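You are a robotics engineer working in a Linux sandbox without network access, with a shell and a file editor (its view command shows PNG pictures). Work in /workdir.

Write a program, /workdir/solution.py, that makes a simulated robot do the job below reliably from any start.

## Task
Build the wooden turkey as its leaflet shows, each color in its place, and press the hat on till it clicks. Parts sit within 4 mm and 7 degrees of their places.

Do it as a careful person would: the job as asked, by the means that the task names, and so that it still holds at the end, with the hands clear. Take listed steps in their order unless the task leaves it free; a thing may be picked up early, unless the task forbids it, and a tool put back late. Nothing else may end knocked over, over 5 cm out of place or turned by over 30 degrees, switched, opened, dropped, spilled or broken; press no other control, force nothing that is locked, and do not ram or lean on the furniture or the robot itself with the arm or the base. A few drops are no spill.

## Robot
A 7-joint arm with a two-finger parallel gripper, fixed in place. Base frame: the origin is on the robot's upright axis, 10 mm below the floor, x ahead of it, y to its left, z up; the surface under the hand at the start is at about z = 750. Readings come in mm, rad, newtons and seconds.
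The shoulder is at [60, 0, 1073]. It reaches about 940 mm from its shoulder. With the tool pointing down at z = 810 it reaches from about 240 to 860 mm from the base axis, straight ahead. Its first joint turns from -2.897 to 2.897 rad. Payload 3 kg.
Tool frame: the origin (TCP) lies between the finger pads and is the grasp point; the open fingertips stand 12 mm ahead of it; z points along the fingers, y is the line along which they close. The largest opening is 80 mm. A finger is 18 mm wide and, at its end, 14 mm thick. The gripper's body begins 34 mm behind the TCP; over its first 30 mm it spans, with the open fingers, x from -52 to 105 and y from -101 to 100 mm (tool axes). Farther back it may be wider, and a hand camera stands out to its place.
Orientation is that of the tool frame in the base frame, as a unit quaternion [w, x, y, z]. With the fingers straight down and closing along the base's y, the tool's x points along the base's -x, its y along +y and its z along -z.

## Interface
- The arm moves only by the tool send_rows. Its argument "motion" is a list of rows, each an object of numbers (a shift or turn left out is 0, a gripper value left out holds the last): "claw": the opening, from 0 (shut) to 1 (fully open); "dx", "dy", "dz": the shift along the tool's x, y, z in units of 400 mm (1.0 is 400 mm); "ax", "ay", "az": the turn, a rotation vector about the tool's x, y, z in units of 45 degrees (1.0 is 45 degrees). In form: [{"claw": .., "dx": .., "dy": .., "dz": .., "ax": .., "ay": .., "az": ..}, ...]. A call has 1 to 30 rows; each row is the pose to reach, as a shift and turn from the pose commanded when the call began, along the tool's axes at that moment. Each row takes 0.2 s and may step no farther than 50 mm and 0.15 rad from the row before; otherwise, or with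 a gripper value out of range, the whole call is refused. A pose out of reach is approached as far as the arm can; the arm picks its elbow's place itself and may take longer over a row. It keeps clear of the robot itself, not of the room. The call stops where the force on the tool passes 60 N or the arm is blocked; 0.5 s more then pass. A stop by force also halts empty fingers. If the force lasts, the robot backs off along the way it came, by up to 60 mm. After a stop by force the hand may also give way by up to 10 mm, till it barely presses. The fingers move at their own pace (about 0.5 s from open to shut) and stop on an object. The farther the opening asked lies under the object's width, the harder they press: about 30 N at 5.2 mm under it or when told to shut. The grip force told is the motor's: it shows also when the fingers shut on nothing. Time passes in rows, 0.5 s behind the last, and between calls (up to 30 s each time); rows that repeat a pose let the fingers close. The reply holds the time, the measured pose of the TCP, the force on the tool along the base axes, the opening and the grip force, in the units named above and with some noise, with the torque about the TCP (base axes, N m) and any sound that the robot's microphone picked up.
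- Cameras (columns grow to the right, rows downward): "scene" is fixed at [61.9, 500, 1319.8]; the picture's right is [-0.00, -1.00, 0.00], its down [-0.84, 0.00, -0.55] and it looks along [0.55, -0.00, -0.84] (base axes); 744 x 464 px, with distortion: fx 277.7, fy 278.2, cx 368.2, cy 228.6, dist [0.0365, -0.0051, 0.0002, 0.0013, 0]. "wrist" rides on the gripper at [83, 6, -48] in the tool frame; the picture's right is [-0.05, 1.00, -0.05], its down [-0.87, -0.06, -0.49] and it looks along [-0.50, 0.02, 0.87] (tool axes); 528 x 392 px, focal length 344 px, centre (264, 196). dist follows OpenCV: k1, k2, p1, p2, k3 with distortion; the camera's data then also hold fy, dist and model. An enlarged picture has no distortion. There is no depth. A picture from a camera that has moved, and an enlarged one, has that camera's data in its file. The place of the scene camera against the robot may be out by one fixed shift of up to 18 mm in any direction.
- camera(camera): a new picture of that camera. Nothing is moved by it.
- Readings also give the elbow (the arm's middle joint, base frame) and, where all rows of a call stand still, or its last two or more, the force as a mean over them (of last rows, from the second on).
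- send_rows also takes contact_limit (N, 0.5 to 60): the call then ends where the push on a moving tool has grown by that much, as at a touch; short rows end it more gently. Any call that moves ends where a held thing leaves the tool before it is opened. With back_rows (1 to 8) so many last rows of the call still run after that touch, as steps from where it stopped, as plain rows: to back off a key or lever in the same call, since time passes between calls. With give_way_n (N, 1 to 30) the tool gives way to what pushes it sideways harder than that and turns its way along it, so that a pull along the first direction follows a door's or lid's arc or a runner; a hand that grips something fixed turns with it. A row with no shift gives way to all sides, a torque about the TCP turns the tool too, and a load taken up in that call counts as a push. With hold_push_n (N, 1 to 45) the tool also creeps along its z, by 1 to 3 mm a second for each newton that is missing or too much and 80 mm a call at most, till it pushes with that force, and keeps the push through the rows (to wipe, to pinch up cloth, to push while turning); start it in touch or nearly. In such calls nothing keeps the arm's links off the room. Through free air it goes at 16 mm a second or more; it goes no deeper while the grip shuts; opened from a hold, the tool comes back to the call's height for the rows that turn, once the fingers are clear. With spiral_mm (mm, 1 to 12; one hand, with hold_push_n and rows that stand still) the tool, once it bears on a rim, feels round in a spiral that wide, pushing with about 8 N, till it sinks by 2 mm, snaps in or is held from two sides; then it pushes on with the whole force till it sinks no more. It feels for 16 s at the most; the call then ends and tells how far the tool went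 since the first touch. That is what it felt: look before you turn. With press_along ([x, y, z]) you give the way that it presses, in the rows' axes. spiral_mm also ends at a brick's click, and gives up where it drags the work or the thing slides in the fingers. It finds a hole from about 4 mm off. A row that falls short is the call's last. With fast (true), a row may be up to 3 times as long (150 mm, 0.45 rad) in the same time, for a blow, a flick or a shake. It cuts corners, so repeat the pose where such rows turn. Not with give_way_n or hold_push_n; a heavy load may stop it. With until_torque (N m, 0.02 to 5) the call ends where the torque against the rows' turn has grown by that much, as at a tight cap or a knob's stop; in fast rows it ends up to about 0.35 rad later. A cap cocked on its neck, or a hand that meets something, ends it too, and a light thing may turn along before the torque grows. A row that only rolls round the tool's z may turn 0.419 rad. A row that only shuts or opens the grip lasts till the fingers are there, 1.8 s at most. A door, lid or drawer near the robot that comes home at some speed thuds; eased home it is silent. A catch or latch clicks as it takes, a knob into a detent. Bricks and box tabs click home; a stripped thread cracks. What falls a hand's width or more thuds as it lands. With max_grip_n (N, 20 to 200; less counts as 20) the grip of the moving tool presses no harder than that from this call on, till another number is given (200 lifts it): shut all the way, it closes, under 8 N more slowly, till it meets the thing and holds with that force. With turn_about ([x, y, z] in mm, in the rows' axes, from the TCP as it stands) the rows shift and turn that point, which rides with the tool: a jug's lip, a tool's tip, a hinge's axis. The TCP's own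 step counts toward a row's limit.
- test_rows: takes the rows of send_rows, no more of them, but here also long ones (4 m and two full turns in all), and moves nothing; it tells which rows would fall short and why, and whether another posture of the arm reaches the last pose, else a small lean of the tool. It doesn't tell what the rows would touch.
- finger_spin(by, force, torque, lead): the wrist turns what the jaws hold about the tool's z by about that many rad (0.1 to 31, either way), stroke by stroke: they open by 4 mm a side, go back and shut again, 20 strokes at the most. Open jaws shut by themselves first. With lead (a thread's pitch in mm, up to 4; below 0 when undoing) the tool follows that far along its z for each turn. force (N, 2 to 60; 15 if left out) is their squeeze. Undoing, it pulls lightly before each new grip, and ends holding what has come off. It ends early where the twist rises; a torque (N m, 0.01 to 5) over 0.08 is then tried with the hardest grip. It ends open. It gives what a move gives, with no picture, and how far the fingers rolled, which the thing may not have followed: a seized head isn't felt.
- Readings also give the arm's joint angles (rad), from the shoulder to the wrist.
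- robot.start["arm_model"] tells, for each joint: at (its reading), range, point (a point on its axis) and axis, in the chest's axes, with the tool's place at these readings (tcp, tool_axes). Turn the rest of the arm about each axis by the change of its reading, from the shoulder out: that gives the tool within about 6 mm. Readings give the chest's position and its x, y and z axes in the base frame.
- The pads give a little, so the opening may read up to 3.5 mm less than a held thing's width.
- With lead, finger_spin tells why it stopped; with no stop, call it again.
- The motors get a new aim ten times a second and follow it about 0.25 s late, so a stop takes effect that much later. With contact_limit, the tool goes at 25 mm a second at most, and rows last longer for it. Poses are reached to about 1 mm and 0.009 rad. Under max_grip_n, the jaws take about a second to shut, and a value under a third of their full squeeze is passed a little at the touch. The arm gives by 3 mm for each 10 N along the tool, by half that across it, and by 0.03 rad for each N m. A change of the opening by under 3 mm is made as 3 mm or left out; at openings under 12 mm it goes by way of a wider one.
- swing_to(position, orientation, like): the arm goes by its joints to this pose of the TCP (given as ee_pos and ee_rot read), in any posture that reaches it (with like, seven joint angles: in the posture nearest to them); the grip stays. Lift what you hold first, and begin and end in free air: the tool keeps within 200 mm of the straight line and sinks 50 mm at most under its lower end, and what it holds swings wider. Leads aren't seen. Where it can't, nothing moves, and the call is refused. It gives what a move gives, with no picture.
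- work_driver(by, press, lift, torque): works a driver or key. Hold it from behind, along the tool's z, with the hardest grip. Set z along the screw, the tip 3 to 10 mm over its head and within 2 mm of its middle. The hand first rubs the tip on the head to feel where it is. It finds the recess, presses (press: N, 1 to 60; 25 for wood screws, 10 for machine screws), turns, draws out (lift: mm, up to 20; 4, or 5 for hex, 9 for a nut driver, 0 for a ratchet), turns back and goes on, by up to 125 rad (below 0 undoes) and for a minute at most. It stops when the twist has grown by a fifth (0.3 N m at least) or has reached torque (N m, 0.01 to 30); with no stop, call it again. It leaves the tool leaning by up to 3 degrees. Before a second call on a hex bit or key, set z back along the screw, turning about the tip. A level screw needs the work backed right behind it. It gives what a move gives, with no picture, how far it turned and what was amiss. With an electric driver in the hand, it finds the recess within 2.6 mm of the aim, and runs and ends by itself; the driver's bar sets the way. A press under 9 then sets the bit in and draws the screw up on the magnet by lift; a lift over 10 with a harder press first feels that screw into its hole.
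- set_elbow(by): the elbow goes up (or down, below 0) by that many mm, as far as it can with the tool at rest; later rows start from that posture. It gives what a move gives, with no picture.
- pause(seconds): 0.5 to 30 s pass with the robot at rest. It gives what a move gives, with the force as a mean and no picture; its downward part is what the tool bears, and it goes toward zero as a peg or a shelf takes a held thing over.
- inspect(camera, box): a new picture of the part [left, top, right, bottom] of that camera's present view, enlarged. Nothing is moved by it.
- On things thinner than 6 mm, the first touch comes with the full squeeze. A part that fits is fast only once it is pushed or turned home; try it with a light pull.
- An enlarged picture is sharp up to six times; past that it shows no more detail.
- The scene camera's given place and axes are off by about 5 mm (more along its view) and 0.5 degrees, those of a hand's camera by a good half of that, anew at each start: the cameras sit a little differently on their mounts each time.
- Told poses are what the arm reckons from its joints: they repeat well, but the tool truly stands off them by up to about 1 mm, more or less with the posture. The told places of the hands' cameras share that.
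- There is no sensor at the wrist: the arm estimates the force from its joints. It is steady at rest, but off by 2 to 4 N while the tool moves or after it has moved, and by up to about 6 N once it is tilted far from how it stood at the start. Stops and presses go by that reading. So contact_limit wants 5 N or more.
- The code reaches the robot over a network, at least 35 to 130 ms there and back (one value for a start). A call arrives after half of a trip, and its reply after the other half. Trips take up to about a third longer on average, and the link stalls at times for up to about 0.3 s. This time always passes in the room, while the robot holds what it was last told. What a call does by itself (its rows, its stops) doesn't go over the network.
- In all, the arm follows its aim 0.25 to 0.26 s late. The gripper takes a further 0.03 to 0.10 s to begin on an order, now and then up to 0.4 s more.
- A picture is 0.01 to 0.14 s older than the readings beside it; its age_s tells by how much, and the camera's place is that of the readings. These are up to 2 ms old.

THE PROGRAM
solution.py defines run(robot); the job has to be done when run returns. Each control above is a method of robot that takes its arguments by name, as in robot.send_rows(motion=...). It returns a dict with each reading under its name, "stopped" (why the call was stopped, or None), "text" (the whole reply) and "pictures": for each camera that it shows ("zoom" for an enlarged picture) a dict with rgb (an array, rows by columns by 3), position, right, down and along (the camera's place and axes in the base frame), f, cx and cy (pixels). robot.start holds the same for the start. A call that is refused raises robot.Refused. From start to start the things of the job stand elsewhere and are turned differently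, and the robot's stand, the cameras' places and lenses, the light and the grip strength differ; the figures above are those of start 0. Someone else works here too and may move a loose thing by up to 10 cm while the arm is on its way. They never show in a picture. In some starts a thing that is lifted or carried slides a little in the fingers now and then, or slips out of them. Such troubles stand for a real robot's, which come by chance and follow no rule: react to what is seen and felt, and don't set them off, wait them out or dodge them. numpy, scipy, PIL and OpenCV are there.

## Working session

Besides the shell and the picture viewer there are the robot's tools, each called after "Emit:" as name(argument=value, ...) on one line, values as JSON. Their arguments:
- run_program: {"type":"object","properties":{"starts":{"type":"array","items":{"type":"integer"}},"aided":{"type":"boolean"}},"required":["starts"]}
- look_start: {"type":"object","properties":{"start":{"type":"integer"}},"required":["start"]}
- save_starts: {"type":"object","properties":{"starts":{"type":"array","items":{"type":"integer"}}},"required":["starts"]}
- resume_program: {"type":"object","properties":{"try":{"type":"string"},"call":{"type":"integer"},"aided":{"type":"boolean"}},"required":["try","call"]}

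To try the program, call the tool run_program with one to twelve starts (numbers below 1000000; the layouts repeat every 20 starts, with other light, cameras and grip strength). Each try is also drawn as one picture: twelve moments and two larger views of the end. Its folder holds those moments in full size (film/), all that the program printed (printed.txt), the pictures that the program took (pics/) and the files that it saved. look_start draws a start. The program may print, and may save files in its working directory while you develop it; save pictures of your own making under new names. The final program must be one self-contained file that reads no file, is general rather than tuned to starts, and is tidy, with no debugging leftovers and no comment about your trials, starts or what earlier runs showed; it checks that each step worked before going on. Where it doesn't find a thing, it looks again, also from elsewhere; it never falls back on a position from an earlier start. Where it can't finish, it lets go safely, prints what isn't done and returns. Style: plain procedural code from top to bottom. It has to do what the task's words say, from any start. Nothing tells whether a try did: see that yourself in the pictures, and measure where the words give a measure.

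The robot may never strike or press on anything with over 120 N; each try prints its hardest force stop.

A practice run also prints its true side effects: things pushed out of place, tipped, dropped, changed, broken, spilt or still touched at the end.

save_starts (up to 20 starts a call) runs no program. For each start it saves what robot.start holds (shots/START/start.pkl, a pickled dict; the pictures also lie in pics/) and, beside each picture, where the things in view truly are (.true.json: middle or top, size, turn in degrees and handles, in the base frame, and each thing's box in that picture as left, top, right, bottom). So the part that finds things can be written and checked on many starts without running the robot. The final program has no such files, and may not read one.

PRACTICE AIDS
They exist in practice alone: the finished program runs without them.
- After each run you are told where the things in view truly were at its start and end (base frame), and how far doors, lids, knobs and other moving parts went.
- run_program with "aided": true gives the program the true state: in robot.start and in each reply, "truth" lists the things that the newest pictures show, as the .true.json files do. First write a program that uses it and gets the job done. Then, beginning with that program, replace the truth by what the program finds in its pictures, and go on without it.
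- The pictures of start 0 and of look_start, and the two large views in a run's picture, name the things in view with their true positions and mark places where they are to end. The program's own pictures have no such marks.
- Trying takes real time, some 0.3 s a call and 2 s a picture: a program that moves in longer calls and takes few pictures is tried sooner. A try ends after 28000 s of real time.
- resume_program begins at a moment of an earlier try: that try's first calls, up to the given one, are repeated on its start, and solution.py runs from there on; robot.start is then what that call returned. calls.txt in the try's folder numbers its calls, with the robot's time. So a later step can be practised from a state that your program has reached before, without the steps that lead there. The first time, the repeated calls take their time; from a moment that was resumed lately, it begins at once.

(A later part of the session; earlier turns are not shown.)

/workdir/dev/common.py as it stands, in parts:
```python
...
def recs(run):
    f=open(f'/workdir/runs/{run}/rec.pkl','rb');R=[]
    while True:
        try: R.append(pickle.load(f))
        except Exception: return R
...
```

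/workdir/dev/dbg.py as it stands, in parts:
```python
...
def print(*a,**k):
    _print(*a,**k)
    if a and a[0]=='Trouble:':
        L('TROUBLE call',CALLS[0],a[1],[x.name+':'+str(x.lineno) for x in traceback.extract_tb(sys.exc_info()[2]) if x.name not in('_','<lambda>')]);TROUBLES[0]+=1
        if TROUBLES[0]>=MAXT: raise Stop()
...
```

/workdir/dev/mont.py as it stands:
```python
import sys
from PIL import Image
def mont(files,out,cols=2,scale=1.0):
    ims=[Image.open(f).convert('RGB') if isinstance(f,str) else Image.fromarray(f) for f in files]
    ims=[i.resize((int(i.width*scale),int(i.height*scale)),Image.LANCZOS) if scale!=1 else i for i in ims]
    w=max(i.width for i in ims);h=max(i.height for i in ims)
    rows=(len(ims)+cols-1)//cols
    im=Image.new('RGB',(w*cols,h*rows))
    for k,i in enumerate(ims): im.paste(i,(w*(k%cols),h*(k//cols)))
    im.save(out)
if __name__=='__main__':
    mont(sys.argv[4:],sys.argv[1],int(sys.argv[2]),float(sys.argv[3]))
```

```bash
cd /workdir; cat dev/src/5_plan.py; cat dev/dbg.py
```

```text
# ---------------------------------------------------------------- choosing grasps

HOVER = 60.0  # how far from a grasp or a place the hand pauses
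ABOVE = 50.0  # from how much higher it comes down to there with a part
NEAR = 32.0  # how far over its seat a part is lined up
EASY = 7.0  # for a move that costs less, no detour is looked for
ENOUGH = 8  # with so many grasps to choose from, a place is within easy reach
SLACK = 8.0  # how much wider than a part the fingers open


def grasp_shapes(kind):
    """Ways to hold a kind of part, but for turns about its own axis: (cost, tool's pose in the part)."""
    def hold(height, turned, back):
        return shift(0, 0, height * W["scale"]) @ turned @ shift(0, 0, back) @ turn(y=180)

    if kind in BLADES:
        tip, widest = BLADES[kind][-1][1], max(BLADES[kind])[1]
        by_faces = [(cost + (a / 50) ** 2, hold(tip - 18, turn(y=a), back))
                    for a in range(-45, 46, 15) for cost, back in ((0, -7), (0.5, 5), (1, 14), (1.5, 18))]
        slants = (0, -11, 11, -22, 22) if kind == "wing" else (0, -7, 7)  # with more, the part turns in the grip
        by_edges = [(1 + abs(a) / 60, hold(widest - abs(a) / 9, turn(y=a) @ turn(x=b) @ turn(z=90), 3))
                    for a in slants for b in np.linspace(-88, 88, 17)]
        return by_faces + by_edges
    if kind == "head":
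        by_neck = [(cost, hold(height, turn(y=a * side), 5)) for cost, height in ((0, 41), (1, 32), (2, 12))
                   for a in (55, 62, 70, 90) for side in (-1, 1)]
        return by_neck + [(cost, hold(BALL, turn(y=a), back)) for cost, back in ((0.5, 4), (1.5, 7.5))
                          for a in range(-90, 91, 10)]
    if kind == "hat":
        by_crown = [(abs(a) / 20, shift(0, 0, apply(turn(y=a), FINGER_PIECES[0])[:, 2].max()) @ hold(4.5, turn(y=a), 0))
                    for a in range(-90, 91, 15)]
        return by_crown + [(3, hold(1.5, turn(y=a), 3)) for a in range(135, 226, 15)]
    by_stem = [(2.5, hold(31, turn(y=a), 9 + abs(a) / 8)) for a in (-16, -8, 0, 8, 16)]
    return [(0, hold(13.5, turn(y=a), 4)) for a in range(-180, 180, 15)] + by_stem


def squared(part):
    """A part's pose as it will be between the fingers, which set right a slight lean."""
    pose = part["pose"]
    return shift(pose[:3, 3]) @ turn(z=heading(pose[:, 0])) if lean(pose) < 5 else pose


def tool_on(part, grasp):
    """The tool's pose for a grasp, lifted where the fingertips would meet the ground."""
    tool = squared(part) @ grasp
    tips = apply(tool, box((-9, 9), (-38, -20, 20, 38), (12,)))
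    return shift(0, 0, np.clip((ground(tips) + 0.8 - tips[:, 2]).max(), 0, 12)) @ tool


def grasps(part):
    """The grasps that a part offers where it is: (cost, shape, tool's pose in the part, width), cheap first."""
    kind, pose, cloud = part["kind"], squared(part), shape(part["kind"])["cloud"]
    rolls = (0, 180)
    if kind not in BLADES:
        rolls = range(0, 360, 20) if lean(pose) < 15 else heading(pose[2]) + np.array((0, 180, -16, 16, 164, 196))
    found = []
    for (cost, grasp), roll in itertools.product(grasp_shapes(kind), rolls):
        grasp = turn(z=roll) @ grasp
        if (pose @ grasp)[2, 2] > -0.25:
            continue
        local = apply(inverse(tool_on(part, grasp)) @ pose, cloud)
        between = local[(np.abs(local[:, 0]) < 9.5) & (np.abs(local[:, 2] - 2) < 9), 1]
        lopsided = (between.min() + between.max()) / 2 if len(between) > 3 else np.inf
        if abs(lopsided) < 3 and gap_to(W["hand"], local) > 3:
            grasp = grasp @ shift(0, lopsided, 0)
            found.append((cost + lopsided ** 2 / 4, grasp, inverse(pose) @ tool_on(part, grasp), np.ptp(between)))
    return sorted(found, key=lambda entry: entry[0])


def way_out(pose):
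    """The way in which a part leaves a place: along its axis, or straight up where it lies."""
    return pose[:3, 2] if lean(pose) < 66 else np.array([0.0, 0.0, 1.0])


def ways_clear(part, pose, out, around):
    """Shifts that take a part so far out of a place that it can be lifted straight up: a long one and the least."""
    cloud = cloud_of(dict(part, pose=pose))[::2, None] + np.outer(range(0, 130, 10), (0, 0, 1))
    length = NEAR
    while out[2] < 0.99 and length < 95 and around.query(cloud + out * length, distance_upper_bound=9)[0].min() < 9:
        length += 7
    return [out * far for far in sorted({max(length, HOVER), length}, reverse=True)]


def stop_cost(tool, opening, ways, around, known):
    """How good a pose is for taking or leaving a part. Returns a cost, the joints and the way out."""
    label = np.round(np.r_[tool[:3].ravel() * 20, opening / 4, ways[0]]).astype(int).tobytes()
    if label in known:
        return known[label]
    known[label] = (np.inf, None, None)
    room = hand_room(tool, opening, around)
    joints = posture_for(tool) if room > 1.5 else None
    if joints is None or arm_room(joints, around) < 5:
        return known[label]
    worst = strain(joints)[0]
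    for choice in ([tool[:3, 2] * -HOVER], ways):
        for way in choice:
            hover = shift(way) @ tool
            path = [shift(way / 2) @ tool] + [raised(hover, hover[2, 3] + rise) for rise in (0, 25, ABOVE)]
            gap = min(hand_room(pose, opening, around) for pose in path)
            postures = [posture_for(pose, joints) for pose in path[1::2] if gap > 1.5]
            if postures and all(there is not None for there in postures):
                room, worst = min(room, gap), max(worst, *(strain(there)[0] for there in postures))
                break
        else:
            return known[label]
    known[label] = (0.03 * max(0, 11 - room) ** 2 + 0.35 * worst + 1 + tool[2, 2], joints, way)
    return known[label]


def sight_cost(kind, tool, goal, around):
    """How badly the camera sees the lower end of a held part while that is lined up."""
    ray = (tool @ W["camera"] - goal)[:3, 3]
    line = apply(goal, (0, 0, NEAR)) + np.outer(np.linspace(0.1, 0.9, 20), ray)
    end_on = max(0, 30 - angle_between(ray, goal[:3, 2])) * (kind != "head")
    return (end_on / 8) ** 2 + 1.5 * (around.query(line, distance_upper_bound=10)[0].min() < 10)


def best_move(part, places, around, known, limit=np.inf):
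    """The best way to bring a part to one of some places (cost, base, pose in the base), or None."""
    best, held = None, part is W["held"]
    goals = [base["pose"] @ within if base else within for _, base, within in places]
    ways = [ways_clear(part, goal, way_out(goal if place[1] else np.eye(4)), around)
            for goal, place in zip(goals, places)]
    own_ways = ways_clear(part, part["pose"], way_out(squared(part)), around)
    for cost, grasp, in_part, width in [(0, None, inverse(W["in hand"]), W["opening"] + 1)] if held else grasps(part):
        if cost >= limit:
            break
        take = (0, None, None) if held else stop_cost(squared(part) @ in_part, width + SLACK, own_ways, around, known)
        for index, (extra, base, within) in enumerate(places):
            tool, total = goals[index] @ in_part, cost + take[0] + extra
            if total < limit and base:
                total += sight_cost(part["kind"], tool, goals[index], around)
            if total < limit:
                leave = stop_cost(tool, width + SLACK, ways[index], around, known)
                if total + leave[0] < limit:
                    limit = total + leave[0]
                    best = {"cost": limit, "part": part, "grasp": grasp, "width": width, "place": index,
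                            "base": base, "within": within, "take": take[1:], "leave": leave[1:]}
    return best


def free_spots(part, count=4):
    """Roomy, flat spots within easy reach."""
    spots = GRID[::5, ::5].reshape(-1, 3)
    spots = spots[np.abs(np.linalg.norm(spots, axis=1) - 570) < 130]
    rims = ground(spots[:, None] + lathe(((45, 0),), 8)) - W["table"]
    spots = spots[(np.abs(rims - RACK_TOP * W["scale"]) < 1).all(1)]
    tall = surroundings(part, *of_kind("rack")).data
    room = cKDTree(tall[:, :2]).query(spots[:, :2])[0]
    chosen = []
    while len(chosen) < count and room.max(initial=0) > 32:
        chosen.append(spots[room.argmax()])
        room[np.linalg.norm(spots - chosen[-1], axis=1) < 110] = 0
    return chosen


def waiting_places(part):
    """Where a part can be left to be taken anew: places where it stands, and failing these, where it lies."""
    kind, spots = part["kind"], free_spots(part)
    if kind in ("hat", "pumpkin"):
        tips = [tip for tip in ((25, 60) if kind == "pumpkin" else (25, 112)) if tip < lean(part["pose"]) - 30]
        standing = [(3, None, resting(kind, turn(z=a), spot)) for spot in spots for a in range(0, 360, 40)]
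        lying = [(tip / 15, None, resting(kind, turn(z=a) @ turn(x=tip) @ turn(z=roll - heading(part["pose"][2])), spot))
                 for spot in spots for a in range(0, 360, 40) for tip in tips for roll in (90,)]
        return standing, lying
    loose = cKDTree(np.vstack([cloud_of(other) for other in of_kind(*KIT) if other is not part] + [W["clutter"]]))
    standing = [(3, holder, turn(z=a)) for holder in of_kind("holder") for a in (0, 180)
                if loose.query(cloud_of(dict(part, pose=holder["pose"] @ turn(z=a))))[0].min() > 7]
    lying = [(0, None, resting(kind, turn(z=heading(spot) + a - heading(part["pose"][:, 2])) @ part["pose"], spot))
             for spot in spots for a in (135, 180, 225) if lean(part["pose"]) > 60]
    return standing, lying


def plan_for(part, base, within, direct=False):
    """The next move for a part on its way to its place, or None."""
    step = {"head": 360, "hat": 20, "pumpkin": 20}.get(part["kind"], 180)
    places = [(0, base, within @ turn(z=a)) for a in range(0, 360, step)]
    around, known = surroundings(part), {}
    best = best_move(part, places, around, known)
    if direct or best and best["cost"] < EASY:
        return best
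    (standing, lying), weighed = waiting_places(part), set()
    while True:
        detour = best_move(part, standing, around, known, best["cost"] if best else np.inf)
        if not detour or detour["place"] in weighed:
            return detour or best or best_move(part, lying, around, known)
        weighed.add(detour["place"])
        cost, stand, pose = standing[detour["place"]]
        onward = best_move(dict(part, pose=stand["pose"] @ pose if stand else pose), places, around, known)
        standing[detour["place"]] = (max(cost, 1 + onward["cost"]) if onward else np.inf, stand, pose)


def showing_poses():
    """Two poses, turned against each other, in which the fixed camera sees the held part from the side."""
    lens, around, choices = W["lenses"]["scene"], surroundings(W["held"]), []
    spots = [(middle_of(rack) * share + middle_of(W["body"]) * (1 - share)) * (1, 1, 0) + (0, 0, W["table"] + height)
             for rack in of_kind("rack") for share in (0.1, 0.5, 1) for height in (220, 290)]
    for spot, side, lead in itertools.product(spots, (0, 180), (-25, 0, 25)):
        ray = eye(lens)[:3, 3] - spot
        facing = shift(spot) @ turn(z=heading(ray) + 90) @ turn(x=105 + angle_between(ray, np.array([0, 0, 1])))
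        poses = [facing @ turn(y=lead + a) @ turn(z=side) for a in (-35, 35)]
        cost = np.linalg.norm(ray) / 300 + (spot[2] - W["table"]) / 100
        for pose in poses:
            seen = in_frame(lens, project(lens, corners_of(dict(W["held"], pose=pose @ W["in hand"]))), 25).all()
            joints = posture_for(pose) if seen and cost < np.inf else None
            if joints is None or not swing_is_free(joints, joints, around):
                cost = np.inf
                continue
            points = arm_at(joints)[1]
            arm = cKDTree(np.vstack([np.linspace(points[1], points[3], 8), np.linspace(points[3], points[5], 8)]))
            cover = max(0, 170 - arm.query(spot + np.outer(np.linspace(0, 1, 30), ray))[0].min())
            cost += cover / 10 + strain(joints)[0] + np.abs(joints - W["joints"]).max() / 3 + pose[2, 2]
        choices.append((cost, poses))
    cost, poses = min(choices, key=lambda choice: choice[0])
    return poses if cost < np.inf else []


def fewest_choices(steps):
    """With how many grasps, up to enough, the hardest of the wings and pumpkins can be set in, in its turn."""
    real, counts = W["things"], []
    W["things"] = [thing for thing in real if thing["kind"] not in KIT]
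    for kind, colour, base, within in sum(steps, []):
        if kind in ("wing", "pumpkin"):
            around, part = surroundings(), {"kind": kind, "pose": shift(0, 0, 2000)}
            goal = base["pose"] @ within
            ways = ways_clear(part, goal, way_out(goal), around)
            costs = (stop_cost(goal @ grasp, width + SLACK, ways, around, {})[0]
                     for _, grasp, _, width in grasps(part) if grasp[2, 2] < -0.69)
            counts.append(sum(itertools.islice((1 for cost in costs if cost < 4), ENOUGH)))
        new_thing(kind, colour, W["things"][-1] if kind == "hat" else base, within)
    W["things"] = real
    return min(counts)


def possible_pushes():
    """Ways to push the body along the table by its drum: (length, tool's pose at the touch, way), short first."""
    body, found = W["body"], {}
    around = surroundings(body, *W["pegs"])
    others = [cloud_of(thing) for thing in known_things(body) if not thing["base"]]
    others = cKDTree(np.vstack(others + [W["clutter"]])[:, :2])
    table = ConvexHull(np.vstack([corners_of(thing) for thing in of_kind("rack", "body")])[:, :2]).equations
    touch = apply(turn(y=55), (0, 0, DRUM_RADIUS)) + (0, 0, DRUM_AXIS)
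    for angle, x, y in ((0, -touch[0], 14), (180, touch[0], 14), (90, 0, -21.9), (270, 0, 64.2)):
        frame = body["pose"] @ sized(shift(x, y, touch[2])) @ turn(z=angle)
        for roll, length in itertools.product((0, 180), range(40, 170, 30)):
            tool, way = frame @ shift(-9, 0, 12) @ turn(z=roll) @ turn(y=180), frame[:3, 0]
            plate = (cloud_of(body)[::2, None] + np.outer(range(0, length + 1, 10), way))[..., :2]
            gaps = others.query(plate, distance_upper_bound=20)[0].min(0)
            path = [shift(way * far) @ tool for far in range(-20, length + 1, 20)]
            if (gaps[1:].min() >= min(gaps[0], 14) and (plate @ table[:, :2].T + table[:, 2]).max() < 45
                    and min(hand_room(pose, 36, around) for pose in path) > 8
                    and all(posture_for(shift(0, 0, z) @ pose) is not None for pose in (path[0], path[-1]) for z in (0, 60))):
                found[length, angle] = (length, tool, way)
    return [found[key] for key in sorted(found)]


def best_push(steps):
    """The shortest push that brings all places on the body within easy reach, or None where none helps."""
    body, pose = W["body"], W["body"]["pose"]
    best = (fewest_choices(steps), None)
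    for length, tool, way in possible_pushes() if best[0] < ENOUGH / 2 else ():
        if best[0] < ENOUGH:
            body["pose"] = shift(way * length) @ pose
            best = max(best, (fewest_choices(steps), (length, tool, way)), key=lambda choice: choice[0])
    body["pose"] = pose
    return best[1]


def leaflet_steps(colours):
    """The steps of the leaflet in their order; each lists its places as (kind, colour, base, pose in the base)."""
    steps, head = [], next(part for part in W["parts"] if part["kind"] == "head")
    for kind in ("large", "small", "wing", "head"):
        y, angles = ROWS[kind]
        places = sorted(zip(angles, colours.get(kind, KIT[kind])), key=lambda place: -abs(place[0]))
        steps.append([(kind, colour, W["body"], sized(slot_frame(y, angle))) for angle, colour in places])
    steps.append([("hat", "black", head, sized(shift(0, 0, HAT_SEAT)))])
    steps.append([("pumpkin", colour, peg, np.eye(4)) for colour, peg in zip(colours["pumpkin"], W["pegs"])])
    return steps



# ======== dev wrapper
import pickle,time,traceback,copy,sys
np.set_printoptions(precision=2,suppress=True,linewidth=200)
LOG=open('log.txt','w');RECF=open('rec.pkl','wb');NP=[0];TROUBLES=[0];MAXT=3
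def L(*a): print(f"[{W.get('reply',{}).get('time',0):.0f}|{time.process_time():.0f}]",*a,file=LOG,flush=True)
def snap(): return dict(W,shapes={},lenses=None,clutter=None,reply=None)
def dpose(a,b):
    d=inverse(a)@b;return np.r_[d[:3,3],np.degrees(rotation_vector(d))].round(1)
def wrap(name):
    def deco(g):
        f=globals()[name];globals()[name]=lambda *a,**k:g(f,*a,**k)
    return deco
TRUTH=[None]
@wrap('look')
def _(f,robot,*a,**k):
    p=f(robot,*a,**k);p['n']=NP[0];NP[0]+=1
    pickle.dump((dict(p,maps={},rgb=cv2.imencode('.jpg',p['rgb'],[1,97,cv2.IMWRITE_JPEG_SAMPLING_FACTOR,cv2.IMWRITE_JPEG_SAMPLING_FACTOR_444])[1]),snap(),TRUTH[0],[x.name for x in traceback.extract_stack() if x.name not in('_','<lambda>')][-4:]),RECF);RECF.flush();return p
@wrap('note')
def _(f,reply,target=None):
    a=f(reply,target)
    extra={k:v for k,v in reply.items() if k not in KEYS0 and not k.startswith('stopped')}
    if target is not None and (reply['stopped'] or np.linalg.norm(W['force'])>6 or distance(target,W['tool'])>1.3) or extra and reply['time']>0:
        L('   mv',None if target is None else (W['tool'][:3,3]-target[:3,3]).round(1),'F',W['force'],reply['stopped'] and reply['stopped'][:70],extra or '')
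    return a
KEYS0={'time',"joints allow a turn about the tool's z of",'ee_pos','ee_rot','wrist_force','ft_torque','gripper_width','grasp_force','joint angles','elbow','chest position','chest axes','stopped','text','pictures','truth','mean force','mean_force'}
@wrap('find')
def _(f,t,P):
    r=f(t,P);L('find',t['kind'],t['colour'],round(t['merit'],2),r and (middle_of(t).round(),round(lean(t['pose']))));return r
SH=[]
@wrap('refine')
def _(f,*a,**k):
    r=f(*a,**k);SH.append(round(float(r[1]),2));return r
@wrap('follow')
def _(f,t,P,*a):
    p0=t['pose'];SH.clear();r=f(t,P,*a);(t['kind']!='holder' or len(P)<3) and L('  follow',name_of(t),[p['n'] for p in P],SH,dpose(p0,t['pose']),'' if r else 'NO');return r
@wrap('check_hold')
def _(f,p,*a):
    p0=W['held']['pose'];SH.clear();r=f(p,*a);L('  hold',p['n'],SH,dpose(p0,W['held']['pose']),'w',W['opening'],'UNSURE'*int(W['unsure']));return r
def terr():
    h=W['held']
    if not TRUTH[0] or not h: return ''
    t=min(TRUTH[0],key=lambda t:np.linalg.norm(t['centre']-middle_of(h)))
    return f"true-est {((t['centre']-middle_of(h))@W['tool'][:3,:3]).round(1)} tilt {t['tilt']} {lean(h['pose']):.1f}"
@wrap('measure_hold')
def _(f,robot):
    p0=W['in hand'];f(robot);L('MEASURE',NP[0]-1,SH[-3:],dpose(np.eye(4),W['in hand']@inverse(p0)),terr(),'UNSURE'*int(W['unsure']))
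@wrap('set_in')
def _(f,robot,plan,out):
    e=terr();r=f(robot,plan,out);L('  set_in',r,(-to_go(plan)@goal_of(plan)[:3,:3]).round(1),e);return r
@wrap('examine')
def _(f,robot,t):
    p0=t['pose'];ME.clear();f(robot,t);L('EXAMINE',name_of(t),NP[0]-1,ME,dpose(p0,t['pose']),'at',middle_of(t).round(1),'lean',round(lean(t['pose']),1))
@wrap('fetch')
def _(f,robot,m):
    T=tool_on(m['part'],m['grasp']);L('FETCH call',CALLS[0],name_of(m['part']),'cost',round(m['cost'],1),'w',round(m['width'],1),'tilt',round(180-lean(T)),'to',m['base'] and m['base']['kind']);f(robot,m)
@wrap('put')
def _(f,robot,m):
    save();L('PUT call',CALLS[0],name_of(m['part']),'cost',round(m['cost'],1),'to',m['base'] and m['base']['kind']);f(robot,m)
@wrap('advance')
def _(f,*a):
    save();L('ADV call',CALLS[0]);f(*a)
@wrap('best_push')
def _(f,steps):
    r=f(steps);L('PUSHBODY',r and r[0]);return r
@wrap('find_body_again')
def _(f,robot):
    p0=W['body']['pose'];SH.clear();f(robot);L('BODY',NP[0]-1,SH,dpose(p0,W['body']['pose']))
@wrap('settle')
def _(f,*a):
    r=f(*a);ME.append(round(float(r[0]),2));return r
ME=[]
@wrap('let_go')
def _(f,robot,*a):
    L('  release F',W['force']);f(robot,*a)
@wrap('take_stock')
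def _(f,robot):
    if 'ans' not in W: W['ans']=f(robot)
    print(' '.join(''.join(c[0] for c in v) for v in W['ans'].values()),round(W['scale'],3));pickle.dump(dict(W,shapes={}),open('w0.pkl','wb'));return W['ans']
def save(): pickle.dump(dict(W,shapes={},lenses={k:dict(v,rgb=v['rgb'].shape) for k,v in W['lenses'].items()},reply=None),open(f'w_{CALLS[0]}.pkl','wb'))
class Stop(BaseException): pass
_print=print
def print(*a,**k):
    _print(*a,**k)
    if a and a[0]=='Trouble:':
        L('TROUBLE call',CALLS[0],a[1],[x.name+':'+str(x.lineno) for x in traceback.extract_tb(sys.exc_info()[2]) if x.name not in('_','<lambda>')]);TROUBLES[0]+=1
        if TROUBLES[0]>=MAXT: raise Stop()
CALLS=[0]
@wrap('run')
def _(f,robot0):
    class R:
        start=robot0.start;Refused=robot0.Refused
        def __getattr__(s,k):
            g=getattr(robot0,k)
            def h(**kw):
                CALLS[0]+=1
                try: r=g(**kw)
                except robot0.Refused as e: CALLS[0]-=1;L('REFUSED',k,str(e)[:200],kw.get('position'),kw.get('like'));raise
                if k=='inspect': TRUTH[0]=r.get('truth')
                if 'hold_push_n' in kw: L('  PUSH',kw['hold_push_n'],' | '.join(l for l in r['text'].split('\n') if not l.startswith(('joint','chest','elbow','ee_rot','time'))))
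                return r
            return h
    try: f(R())
    except Stop: pass
    except Exception: print(traceback.format_exc()[-700:])
    L('END')

RESUME=None
@wrap('wake')
def _(f,robot):
    if not RESUME: return f(robot)
    W.clear();W.update(pickle.load(open(f'/workdir/runs/{RESUME[0]}/w_{RESUME[1]}.pkl','rb')));[v.update(rgb=np.zeros(v['rgb'],np.uint8)) for v in W['lenses'].values()];CALLS[0]=RESUME[1];W['reply']={};note(robot.pause(seconds=.5))
```

```bash
cd /workdir; cat dev/src/6_work.py
```

```text
# ---------------------------------------------------------------- handling parts

LOOSE, RIDING, FLAT = (3, 3, 0.7, 1.5, 1.5, 4), (1, 1, 1, 2, 2, 2), (4, 4, 0.5, 0.1, 0.1, 2)


def place_at(thing, pose):
    thing["pose"] = pose
    if thing["base"]:
        thing["within"] = inverse(thing["base"]["pose"]) @ pose
    known_things()


def follow(thing, pictures, reach, spread, rise=1):
    """Fits anew a thing that may have shifted or risen by so much. False where it is seen to be gone."""
    others, poses = neighbours(thing, thing["pose"]), [thing["pose"] @ shift(0, 0, z) for z in range(0, rise, 3)]
    if sum(len(outline(thing, picture, 160, blockers(picture, others))[0]) for picture in pictures) < 20:
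        return True
    starts = (thing["pose"], search(thing, pictures, poses, reach, 1.4, 1.2, others)[0][1])
    fits = [refine(dict(thing, pose=pose), pictures, spread, others, reaches=(3, 2, 1.2)) for pose in starts]
    pose, share = fits[int(fits[1][1] > fits[0][1] + 0.05)]
    if share > 0.4:
        place_at(thing, pose)
    return share > 0.4


def close_pictures(robot, spot, radius, bearing, ways=((-55, 38), (0, 22), (55, 38))):
    views = [view_pose(spot, bearing + aside, slant, 150 + 1.2 * radius) for aside, slant in ways]
    return look_from(robot, views, ball(spot, radius, 8))


def turkey_pictures(robot, aside):
    return close_pictures(robot, key_of(W["body"]) + (0, 0, 15), 135, heading(W["body"]["pose"][:, 1]) + aside,
                          ((-60, 36), (0, 40), (60, 36), (180, 22)))


def other_poses(part):
    """Groups of poses that a part seen from afar may have instead."""
    kind, pose, centre = part["kind"], part["pose"], shift(middle_of(part))
    if kind == "head" and lean(pose) > 15:
        pivot = sized(shift(0, 0, BALL))
        level = pose @ pivot @ turn(z=heading(pose[2]))
        return [[level @ turn(y=tip) @ turn(z=roll) @ inverse(pivot) for roll in range(0, 360, 15)] for tip in (-10, 0, 10)]
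    propped = [centre @ turn(*way) @ inverse(centre) @ pose for way in lathe(((14, 0), (28, 0)), 10)]
    return [propped] + [[resting(kind, turned, key_of(part)) for turned in turns] for turns in ways_to_rest(kind)]


def examine(robot, part):
    """Finds from near just how a loose part stands or lies."""
    pictures = close_pictures(robot, middle_of(part), shape(part["kind"])["radius"] + 15, heading(middle_of(part)))
    others, fits = neighbours(part, part["pose"]), []
    for poses in [[part["pose"]]] + other_poses(part):
        merit, pose = settle(part, search(part, pictures, poses, 8, 2, 1.5, others)[0][1], pictures)
        fits.append((merit + 0.03 * (lean(pose) < 5), pose))
    merit, pose = max(fits, key=lambda fit: fit[0])
    if merit < 0.4:
        raise RuntimeError(f"the {name_of(part)} is not where it was")
    place_at(part, pose)
    for holder in of_kind("holder"):
        if 20 < distance(holder["pose"], pose) < 120:
            follow(holder, pictures, 4, FLAT)


def fetch(robot, plan):
    """Takes hold of a part and lifts it out of where it is."""
    part, width, (joints, way) = plan["part"], plan["width"], plan["take"]
    set_grip(robot, width + SLACK)
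    travel(robot, tool_on(part, plan["grasp"]) @ shift(0, 0, -HOVER), joints)
    W["retreat"] = W["aim"]
    for back in (32, 0):
        if not follow(part, [look(robot, corners_of(part))], 4, FLAT if lean(part["pose"]) > 89 else LOOSE):
            raise RuntimeError(f"the {name_of(part)} is not under the hand")
        goal = tool_on(part, plan["grasp"]) @ shift(0, 0, -back)
        if not try_move(robot, goal, 2.5 + back / 3, contact_limit=9):
            if distance(W["tool"], goal) > 3.5:
                raise RuntimeError(f"something is in the way to the {name_of(part)}")
            move(robot, shift(0, 0, 0.8) @ W["tool"])
    off = apply(inverse(W["tool"]), W["aim"][:3, 3]) * (1, 0, 1)
    set_grip(robot, 0)
    if not max(1.5, width - 4.5) < W["opening"] < width + 3:
        raise RuntimeError(f"the fingers missed the {name_of(part)}")
    W.update({"held": part, "in hand": shift(off) @ inverse(W["aim"]) @ squared(part),
              "retreat": shift(way) @ W["aim"], "unsure": False, "misses": 0})
    part["base"] = part["seat"] = None
    move(robot, shift(unit(way) * SLOT_DEPTH) @ W["aim"], 3, contact_limit=20)
    move(robot, W["retreat"], 15)
    check_hold(look(robot, room_of(part, 8)), -0.03)


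def slip_turns():
    """How a part may have turned between the fingers, in the tool's frame."""
    rocks = (0,) if W["opening"] < 7 else (-12, 0, 12)
    return [turn(x=rock) @ turn(y=a) for a in range(-20, 21, 4) for rock in rocks]


def check_hold(picture, margin=0.06):
    """Sees how the held part sits between the fingers; it may have slid or turned there."""
    part, tool, picture = W["held"], W["tool"], dict(picture, load=[])
    others = neighbours(part, part["pose"])
    spread = (0.7, 0.3, 0.7, 0.7, 2, 0.7) if W["opening"] < 7 else (1, 0.5, 1, 2, 2, 2)
    sinking = -unit(tool[2, :3] * (1, 0, 1))
    slips = [tool @ turned @ W["in hand"] for turned in slip_turns()]
    slips += [tool @ shift(way * far) @ W["in hand"] for way in (sinking, -W["in hand"][:3, 2] * (1, 0, 1))
              for far in range(-6, 25, 3)]
    if part["kind"] == "head":
        slips += [part["pose"] @ turn(z=a) for a in range(-24, 25, 6)]
    starts = [part["pose"]] + [pose for _, pose in search(part, [picture], slips, probe=1.5, others=others)[:2]]
    fits = [refine(dict(part, pose=pose), [picture], spread, others, tool) for pose in starts]
    pose, share = max(fits, key=lambda fit: fit[1] + 0.08 * (fit is fits[0]))
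    if share > max(0.6, refine(part, [picture], (0.01,) * 6, others, reaches=(1.2,))[1] + margin):
        W["unsure"] |= np.linalg.norm(corners_of(part) - corners_of(dict(part, pose=pose)), axis=1).max() > 2.5
        part["pose"], W["in hand"] = pose, inverse(tool) @ pose


def side_view(part, picture):
    """The pose in which the fixed camera seems to show the held part, or None."""
    tool, ahead = picture["tool"], unit(middle_of(part) - eye(picture)[:3, 3])
    slips = [shift(ahead * depth) @ tool @ turned @ W["in hand"] for depth in (-16, 0, 16) for turned in slip_turns()]
    pose, share = max((refine(dict(part, pose=pose), [picture], (9, 9, 9, 2, 5, 2), frame=tool)
                       for _, pose in search(part, [picture], slips, 42, 2)[:4]), key=lambda fit: fit[1])
    return pose if share > 0.4 else None


def fit_hold(part, sights):
    """The part's pose in the hand that agrees best with all its (picture, seeming pose)."""
    values, held = np.zeros(12), W["in hand"]
    matches = [(found, pose) for picture, pose in sights for found in match(dict(part, pose=pose), [picture], 1.5, ())]

    def errors_of(v):
        return np.concatenate([misfit([found], found[0]["tool"] @ nudge(v) @ held @ inverse(pose), W["mount"], nudge(v[6:]))
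                               for found, pose in matches])

    loose = 1 if W["opening"] < 7 else 8
    for width in (40, 12, 4, 2):
        values = solve(errors_of, values, (15, loose / 2, 15, loose, 15, loose, 14, 14, 14, 0.5, 0.5, 0.5),
                       np.concatenate([found[4] for found, _ in matches]), width)
    return nudge(values) @ held


def measure_hold(robot):
    """Shows the held part to the fixed camera too, since one view can't tell a slide from a turn.
    Two poses of the hand tell the part's place in it from the error in that camera's place."""
    part, sights = W["held"], []
    W.update(retreat=None, unsure=False)
    for tool in showing_poses():
        travel(robot, tool)
        near, W["unsure"] = dict(look(robot, room_of(part, 12)), load=[]), False
        check_hold(near)
        far = dict(look(robot, room_of(part, 40), "scene"), load=[])
        sights += [(near, part["pose"]), (far, side_view(part, far))]
    if sights and not W["unsure"] and all(pose is not None for _, pose in sights):
        W["in hand"] = fit_hold(part, sights)
        part["pose"] = W["tool"] @ W["in hand"]


def check_base(robot, base, pictures):
    """Sees the held part and what it is to go on in one picture, so that the camera's errors cancel.
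    The picture joins the given ones, which were taken since the last touch."""
    seen = base if not base or base["kind"] == "holder" else W["body"]
    points = [corners_of(thing) for thing in (W["held"], base) if thing and thing is not W["body"]]
    pictures.append(look(robot, np.vstack(points + [ball(key_of(W["body"]), 65, 8)] * (seen is W["body"]))))
    check_hold(pictures[-1])
    if seen and not follow(seen, pictures, 8, FLAT if seen is W["body"] else (0.4,) * 6):
        raise RuntimeError(f"the {name_of(seen)} is not where it was")
    if base and base["kind"] == "head":
        follow(base, pictures, 3, RIDING)


def press(robot, out, force, **options):
    """Presses the held part toward its seat, and eases off again."""
    if force > 45:
        try_move(robot, shift(-out * force / 2.5) @ W["aim"], 1, contact_limit=force)
    else:
        along = (-out @ W["aim"][:3, :3]).tolist()
        note(robot.send_rows(motion=[{"dz": 0.0}] * 15, hold_push_n=force, press_along=along, **options))
    for _ in range(4):
        push = W["force"] @ out
        if push < 5:
            break
        try_move(robot, shift(out * max(1, 0.2 * push)) @ W["aim"], 2)
    W["aim"] = W["tool"]


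def goal_of(plan):
    return plan["base"]["pose"] @ plan["within"] if plan["base"] else plan["within"]


def to_go(plan):
    return goal_of(plan)[:3, 3] - plan["part"]["pose"][:3, 3]


def over(plan, way):
    return shift(way) @ goal_of(plan) @ inverse(W["in hand"])


def line_up(robot, plan, out, pictures):
    """Brings the held part just over its seat, by sight. Tells whether all is ready to set it in."""
    for _ in range(3):
        if not try_move(robot, over(plan, out * NEAR), 5, contact_limit=9):
            return False
        check_base(robot, plan["base"], pictures)
        if W["unsure"] or np.linalg.norm(to_go(plan) + out * NEAR) < 2:
            break
    return not W["unsure"]


def set_in(robot, plan, out):
    """Lowers the held part into its seat, a little aside after a miss. Tells whether it is home."""
    base, W["clicked"] = plan["base"], False
    aside = ((0, 0), (0, 0), (0, 1.6), (0, -1.6), (2.5, 0), (-2.5, 0))[W["misses"] % 6]
    seat = shift(to_go(plan) + goal_of(plan)[:3, :2] @ aside + W["tool"][:3, 3] - W["aim"][:3, 3]) @ W["aim"]
    if try_move(robot, shift(out * (NEAR - 5)) @ seat, 2, contact_limit=7):
        try_move(robot, shift(-out) @ seat, 1.2, contact_limit=7)
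    short = -to_go(plan) @ out
    if not base:
        return short < 12
    if 3 < short < SLOT_DEPTH + 3 and out[2] > 0.95:
        press(robot, out, 12, spiral_mm=4)
    elif 2 < short < 17:
        try_move(robot, shift(-out * short) @ W["aim"], 1.2, contact_limit=11)
    if base["kind"] == "head":
        for force in (44, 56):
            if not W["clicked"] and -to_go(plan) @ out < 4.5:
                press(robot, out, force)
        return W["clicked"]
    if base is W["body"] and -to_go(plan) @ out < 3.5:
        check_base(robot, base, [])
    return -to_go(plan) @ out < 3.5 and np.linalg.norm(to_go(plan)) < 7


def put(robot, plan):
    """Brings the held part to a place, sets it in and lets it go. Keeps hold of it where that fails."""
    part, base, (joints, way), pictures = W["held"], plan["base"], plan["leave"], []
    out, W["retreat"] = unit(way), None
    travel(robot, raised(over(plan, way), over(plan, way)[2, 3] + ABOVE), joints)
    check_base(robot, base, pictures)
    if W["unsure"]:
        return
    W["retreat"] = W["aim"]
    move(robot, over(plan, way), 5, contact_limit=12)
    W["retreat"] = W["aim"]
    if line_up(robot, plan, out, pictures) and set_in(robot, plan, out):
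        let_go(robot, plan["width"])
        if base and base["kind"] != "holder":
            part.update(base=base, seat=(base, plan["within"]))
        place_at(part, goal_of(plan))
    else:
        W.update(unsure=True, misses=W["misses"] + 1)
        back = max(np.linalg.norm(way), NEAR + 12) + to_go(plan) @ out
        try_move(robot, shift(out * back) @ W["aim"], 3, contact_limit=20)


def let_go(robot, width):
    W.update(held=None, retreat=W["aim"] @ shift(0, 0, -HOVER))
    set_grip(robot, width + SLACK)
    move(robot, W["aim"] @ shift(0, 0, -25), 4, contact_limit=12)
    move(robot, W["retreat"], 15)
    W["retreat"] = None


def put_aside(robot):
    part = W["held"]
    for places in waiting_places(part):
        plan = best_move(part, places, surroundings(part), {})
        if plan:
            return put(robot, plan)
    raise RuntimeError(f"there is no room to put the {name_of(part)} down")


# ---------------------------------------------------------------- the job

def is_home(part):
    """Whether a part sits as it should in the seat that it was put in."""
    if not part["base"] or part["pose"] is None:
        return False
    off = shift(0, 0, -15) @ inverse(part["seat"][1]) @ part["within"] @ shift(0, 0, 15)
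    return np.linalg.norm(off[:3, 3]) < 2.7 and lean(off) < 6


def sits_in(part, place):
    return is_home(part) and part["base"] is place[2] and distance(part["seat"][1], place[3]) < 1


def open_places(places):
    return [place for place in places if not any(sits_in(part, place) for part in W["parts"])]


def next_move(parts, place):
    for direct in (True, False):
        plans = [plan for plan in (plan_for(part, *place[2:], direct) for part in parts) if plan]
        best = min(plans, key=lambda plan: plan["cost"], default=None)
        if best and (best["cost"] < EASY or not direct):
            return best
    raise RuntimeError(f"no way was found to bring a {place[1]} {place[0]} to its place")


def advance(robot, place):
    """Moves a part to a place, or to where it can be taken better."""
    if W["held"]:
        if W["unsure"]:
            measure_hold(robot)
        if (W["held"]["kind"], W["held"]["colour"]) != place[:2] or W["misses"] > 5:
            return put_aside(robot)
        return put(robot, next_move([W["held"]], place))
    parts = [part for part in of_kind(place[0]) if part["colour"] == place[1] and not is_home(part)]
    parts = [part for part in parts if part["base"]] or parts
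    if not parts:
        raise RuntimeError(f"no {place[1]} {place[0]} was found")
    part = parts[0] if len(parts) == 1 else next_move(parts, place)["part"]
    if not part["base"]:
        examine(robot, part)
    plan = next_move([part], place)
    stand = plan["base"]
    if stand and stand["kind"] == "holder":
        if not follow(stand, close_pictures(robot, middle_of(stand), 35, heading(middle_of(stand))), 8, FLAT):
            raise RuntimeError("a holder is not where it was")
    fetch(robot, plan)
    if not W["unsure"]:
        put(robot, plan)


def check_turkey(robot):
    """Looks the turkey over, twice where something seems amiss, and notes how each part sits on it."""
    pictures, mounted = [], [part for part in W["parts"] if part["seat"]]
    for aside in (0, 28):
        pictures += turkey_pictures(robot, aside)
        if not follow(W["body"], pictures, 10, FLAT):
            raise RuntimeError("the body is not where it was")
        for part in mounted:
            part["base"], part["within"] = part["seat"]
        for part in mounted:
            known_things()
            if part["pose"] is None or not follow(part, pictures, 3, (2.5, 2.5, 2, 3, 3, 3), 22):
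                part["pose"] = part["base"] = None
        if all(is_home(part) for part in mounted):
            break
    for part in mounted:
        part["seat"] = part["seat"] if part["base"] else None


def find_body_again(robot):
    """Measures the body from its rough pose, in which front and back may be mixed up."""
    body, pictures, centre = W["body"], turkey_pictures(robot, 0), shift(key_of(W["body"]))
    fits = []
    for half_turn in (0, 180):
        poses = [centre @ turn(z=half_turn + a) @ inverse(centre) @ body["pose"] for a in range(-12, 13, 3)]
        others = neighbours(body, poses[4])
        for _, pose in search(body, pictures, poses, 16, 1.5, 1.2, others)[:2]:
            fits.append(refine(dict(body, pose=pose), pictures, FLAT, neighbours(body, pose), reaches=(3, 2, 1.2)))
    pose, share = max(fits, key=lambda fit: fit[1])
    if share < 0.45:
        raise RuntimeError("the body is not where it was thought to be")
    place_at(body, pose)


def bring_near(robot, steps):
    """Shifts the body where the hand would not get to all its places."""
    push = best_push(steps)
    if push:
        length, tool, way = push
        set_grip(robot, 36)
        travel(robot, shift(way * -12 + (0, 0, HOVER)) @ tool)
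        W["retreat"] = W["aim"]
        move(robot, shift(way * -12) @ tool, 5, contact_limit=10)
        try_move(robot, shift(way * length) @ tool, 5.6, contact_limit=25)
        W["retreat"] = shift(way * -12 + (0, 0, HOVER)) @ W["aim"]
        move(robot, shift(way * -12) @ W["aim"])
        move(robot, W["retreat"], 15)
        W["retreat"] = None
        place_at(W["body"], shift(way * (way @ (W["aim"] - tool)[:3, 3] + 12)) @ W["body"]["pose"])
        find_body_again(robot)


def build(robot, steps):
    due = []
    if not W["held"]:
        bring_near(robot, steps)
    for step in steps:
        due += step
        for _ in range(10 + 3 * len(step)):
            if not open_places(due):
                break
            advance(robot, open_places(due)[0])
            if not open_places(due):
                check_turkey(robot)
        if open_places(due):
            raise RuntimeError("a part does not stay in its place")


def back_off(robot):
    """Gets the hand clear after some trouble."""
    note(robot.pause(seconds=1.0))
    if not W["held"] and W["reply"]["grasp_force"] > 5:
        set_grip(robot, max(13, W["opening"] + 7))
    if W["retreat"] is not None:
        try_move(robot, W["retreat"], 4, contact_limit=25)
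    W.update(retreat=None, unsure=True)


def look_again(robot, offset):
    """Goes over the whole table for what has moved or fallen."""
    pictures = survey(robot, offset)
    for thing in of_kind("body") + of_kind("rack") + of_kind(*KIT):
        if thing is not W["held"] and not thing["base"]:
            merit, pose = settle(thing, thing["pose"], best_views(pictures, middle_of(thing)))
            place_at(thing, pose if merit > 0.45 else None)
    if W["body"]["pose"] is None and not find(W["body"], pictures):
        raise RuntimeError("the body was not found")
    find_body_again(robot)
    if len(of_kind("rack")) < 2:
        find_racks(pictures)
    check_turkey(robot)
    for part in W["parts"]:
        if part["pose"] is None:
            find(part, pictures)


def run(robot):
    wake(robot)
    steps, troubles = [], (RuntimeError, ValueError, robot.Refused)
    for attempt in range(16):
        try:
            if attempt:
                back_off(robot)
            if steps:
                look_again(robot, (0, 7, -7)[attempt % 3])
            else:
                steps = leaflet_steps(take_stock(robot))
            build(robot, steps)
            return print("The turkey is built.")
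        except troubles as trouble:
            print("Trouble:", trouble)
    try:
        back_off(robot)
        if W["held"]:
            put_aside(robot)
    except troubles as trouble:
        print("Trouble:", trouble)
    left = [f"{colour} {kind}" for kind, colour, _, _ in open_places(sum(steps, []))]
    print("Not done:", ", ".join(left) if steps else "the whole turkey")
```

```bash
cd /workdir; cat dev/common.py dev/show.py dev/lg.sh dev/res.sh dev/build.sh; ls runs | tail -8; cat runs/024_start62/log.txt | cut -c1-200 | grep -v "^\[.*find" | head -30
```

```text
import sys,pickle,time; sys.path.insert(0,'/workdir/dev')
import lib
from lib import *
from mont import mont
np.set_printoptions(precision=2,suppress=True,linewidth=180)
def reset():
    W.clear();W.update(shapes={},scale=.96,mount=np.eye(4),neutral=np.array([-.06,-.03,4.65]))
def rough_neutral(pics):
    t=np.vstack([tone_of(cv2.resize(p['rgb'][:290],None,fx=.2,fy=.2,interpolation=cv2.INTER_AREA)).reshape(-1,3) for p in pics])
    s=t[:,0]+t[:,1];lo,hi=np.percentile(s,(2,12));W['neutral']=np.median(t[(s>lo)&(s<hi)],0)
def draw(p,things,k=1,crop=None,others=()):
    im=cv2.resize(p['rgb'],None,fx=k,fy=k,interpolation=cv2.INTER_CUBIC);im=np.clip(im*(120/im.mean()),0,255).astype(np.uint8)
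    for t in things:
        if t['pose'] is None: continue
        X,n,tn=outline(t,p,120,blockers(p,others))
        for q in project(p,X): cv2.circle(im,tuple(np.int32(((q+.5)*k-.5)*16)),14,(0,255,0),-1,shift=4)
    if crop:
        c=project(p,middle_of(things[0]))*k;im=cv2.getRectSubPix(im,(crop,crop),(float(c[0]),float(c[1])))
    return im
def true_pose(t): return shift(t['centre'][0],t['centre'][1],t['foot_top_z'][0])@turn(z=t['yaw'])
def ortho(P,F,hx,hy,res=1.0,rows=300):
    X=np.stack(np.meshgrid(np.arange(-hx,hx+1e-6,res),-np.arange(-hy,hy+1e-6,res)),-1);X=np.dstack([X,np.zeros(X.shape[:2])]);X=apply(F,X)
    best=np.full(X.shape[:2],-1.);im=np.zeros(X.shape[:2]+(3,),np.uint8)
    for p in P:
        u=project(p,X);ok=in_frame(p,u)&(u[...,1]<rows);w=unit(eye(p)[:3,3]-X)@F[:3,2]*ok
        v=cv2.remap(p['rgb'],u.astype(np.float32),None,cv2.INTER_CUBIC);m=(w>best)&ok;im[m]=v[m];best[m]=w[m]
    return im
def load(s):
    tr,o,st=pickle.load(open(f'/workdir/runs/010_start{s}/survey.pkl','rb'));reset()
    body,w=pickle.load(open(f'/workdir/dev/cal_{s}.pkl','rb'));W.update(w)
    return tr,[picture_from(x[2],x[1],80) for x in o],body
import glob
def stock(s):
    f=sorted(glob.glob(f'/workdir/runs/*_start{s}/stock.pkl'))[-1];REC,st,w,ans=pickle.load(open(f,'rb'))
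    W.clear();W.update(w)
    return [dict(p,rgb=cv2.imdecode(p['rgb'],1),tool=T,joints=q,load=[]) for p,T,q in REC],st,ans
def survey_of(P):
    z=[abs(p['f']-W['lens']['f'])>1 for p in P];i=z.index(True);return [p for p,k in zip(P[i:],z[i:]) if not k]
def recs(run):
    f=open(f'/workdir/runs/{run}/rec.pkl','rb');R=[]
    while True:
        try: R.append(pickle.load(f))
        except Exception: return R
def use(r):
    p,w,tr,st=r;W.clear();W.update(w);return dict({'load':[],'fixed':False},**dict(p,rgb=cv2.imdecode(p['rgb'],1),maps={}))
def state(run,call):
    W.clear();W.update(pickle.load(open(f'/workdir/runs/{run}/w_{call}.pkl','rb')));[v.update(rgb=np.zeros(v['rgb'],np.uint8)) for v in W.get('lenses',{}).values()]
def dpose(a,b):
    d=inverse(a)@b;return np.r_[d[:3,3],np.degrees(rotation_vector(d))].round(1)
# show.py run cols scale n n n... : pictures with the overlay of the state before the fit (negative n: no overlay)
from common import *
R=recs(sys.argv[1]);ims=[]
for a in sys.argv[4:]:
    n=abs(int(a));p=use(R[n]);th=[t for t in known_things() if t['kind'] not in('leaflet','rack')]
    im=draw(p,[],1)
    if a[0]!='-':
      for t in th:
        X,_,_=outline(t,p,80,blockers(p,[o for o in th if o is not t]))
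        for q in project(p,X): cv2.circle(im,tuple(np.int32(q*16)),12,(0,255,0),-1,shift=4)
    cv2.putText(im,f"{n} {R[n][3][-2]}/{R[n][3][-1]}",(4,16),0,.5,(255,255,0),1);ims.append(im)
mont(ims,'view/s.png',int(sys.argv[2]),float(sys.argv[3]))
#!/bin/bash
# lg.sh run [from to]  (sim seconds)
awk -v a=${2:-0} -v b=${3:-99999} '{t=substr($1,2)+0; if(t>=a&&t<=b)print}' /workdir/runs/$1/log.txt | sed -E "s/\{\"joints allow[^]]*\]\}//; s/  +/ /g; s/\[ /[/g; s/ \]/]/g" | cut -c1-${4:-260}
#!/bin/bash
cd /workdir; dev/build.sh dev/dbg.py; echo "RESUME=('$1',$2)" >> solution.py; [ -n "$3" ] && cat $3 >> solution.py; true
#!/bin/bash
# build.sh [extra dev file appended]
cd /workdir
cat dev/src/*.py > dev/lib.py
cat dev/lib.py $1 > solution.py
022_start40
022_start42
022_start44
023_start44
024_start62
024_start63
024_start72
024_start79
[37|6]    mv [0.7 1.4 0.2] F [ 0.6  0.1 -0.5] None 
[78|8]    mv [ 0.5 -1.4  0.4] F [ 0.1  0.9 -0.3] None 
[150|30] TROUBLE call 97 the leaflet could not be read ['run:1806', 'take_stock:1096', 'read_leaflet:1057']
[226|37]    mv [-1.1  1.7 -0.1] F [-0.2  0.  -1.4] None 
[296|58] TROUBLE call 193 the leaflet could not be read ['run:1806', 'take_stock:1096', 'read_leaflet:1057']
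[314|60]    mv [ 0.3 -1.5 -0.4] F [ 0.  -0.4 -1.1] None 
[396|70]    mv [-0.6  1.2  0.4] F [-0.1 -0.1 -0.7] None 
[442|93] TROUBLE call 298 the leaflet could not be read ['run:1806', 'take_stock:1096', 'read_leaflet:1057']
[442|93] END
```

```bash
cd /workdir; cat > dev/x1.py <<'E'
from common import *
for run in sys.argv[1:]:
    R=recs(run);print(run,[i for i,r in enumerate(R) if 'read_leaflet' in r[3]])
E
python dev/x1.py 024_start62 024_start79 024_start72 024_start63; grep leaflet runs/024_start62/log.txt runs/024_start79/log.txt| cut -c1-200
```

```text
024_start62 [27, 28, 29, 30, 31, 59, 60, 61, 62, 63, 97, 98]
024_start79 [27, 28, 29, 30, 31, 59, 60]
024_start72 [27, 28]
024_start63 [27, 28]
runs/024_start62/log.txt:[17|3] find leaflet None 0.44 (array([925., 179., 872.]), 0)
runs/024_start62/log.txt:[91|12] find leaflet None 0.45 (array([ 659., -282.,  866.]), 0)
runs/024_start62/log.txt:[150|30] TROUBLE call 97 the leaflet could not be read ['run:1806', 'take_stock:1096', 'read_leaflet:1057']
runs/024_start62/log.txt:[170|33] find leaflet None 0.48 (array([ 657., -496.,  866.]), 0)
runs/024_start62/log.txt:[241|42] find leaflet None 0.47 (array([ 656., -495.,  866.]), 0)
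runs/024_start62/log.txt:[296|58] TROUBLE call 193 the leaflet could not be read ['run:1806', 'take_stock:1096', 'read_leaflet:1057']
runs/024_start62/log.txt:[316|61] find leaflet None 0.3 False
runs/024_start62/log.txt:[339|65] find leaflet None 0.35 (array([714., 230., 866.]), 0)
runs/024_start62/log.txt:[411|75] find leaflet None 0.34 (array([713., 230., 867.]), 0)
runs/024_start62/log.txt:[442|93] TROUBLE call 298 the leaflet could not be read ['run:1806', 'take_stock:1096', 'read_leaflet:1057']
runs/024_start79/log.txt:[16|3] find leaflet None 0.46 (array([679., 523., 881.]), 0)
runs/024_start79/log.txt:[85|12] find leaflet None 0.42 (array([664., 522., 882.]), 0)
runs/024_start79/log.txt:[124|30] TROUBLE call 95 the leaflet could not be read ['run:1806', 'take_stock:1096', 'read_leaflet:1057']
runs/024_start79/log.txt:[144|33] find leaflet None 0.65 (array([662., 543., 882.]), 0)
runs/024_start79/log.txt:[212|42] find leaflet None 0.65 (array([662., 544., 882.]), 0)
```

```bash
cd /workdir; python dev/show.py 024_start62 3 0.8 -0 -1 -2 -3 -4 -27; python - <<'E'
import pickle,sys
sys.path.insert(0,'dev')
from common import *
R=recs('024_start62')
for r in R[:6]:
  for t in r[2] or []:
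    if 'leaf' in str(t.get('name')) or 'body' in str(t.get('name')): print({k:t[k] for k in t if k in('name','centre','yaw','size')})
E
```

```text
{'name': 'turkey body', 'centre': [651.0, 110.0, 787.0], 'size': [222.0, 139.0, 94.0], 'yaw': -164.0}
{'name': 'turkey body', 'centre': [651.0, 110.0, 787.0], 'size': [222.0, 139.0, 94.0], 'yaw': -164.0}
{'name': 'turkey body', 'centre': [651.0, 110.0, 787.0], 'size': [222.0, 139.0, 94.0], 'yaw': -164.0}
{'name': 'turkey body', 'centre': [651.0, 110.0, 787.0], 'size': [222.0, 139.0, 94.0], 'yaw': -164.0}
{'name': 'turkey body', 'centre': [651.0, 110.0, 787.0], 'size': [222.0, 139.0, 94.0], 'yaw': -164.0}
{'name': 'turkey body', 'centre': [651.0, 110.0, 787.0], 'size': [222.0, 139.0, 94.0], 'yaw': -164.0}
```

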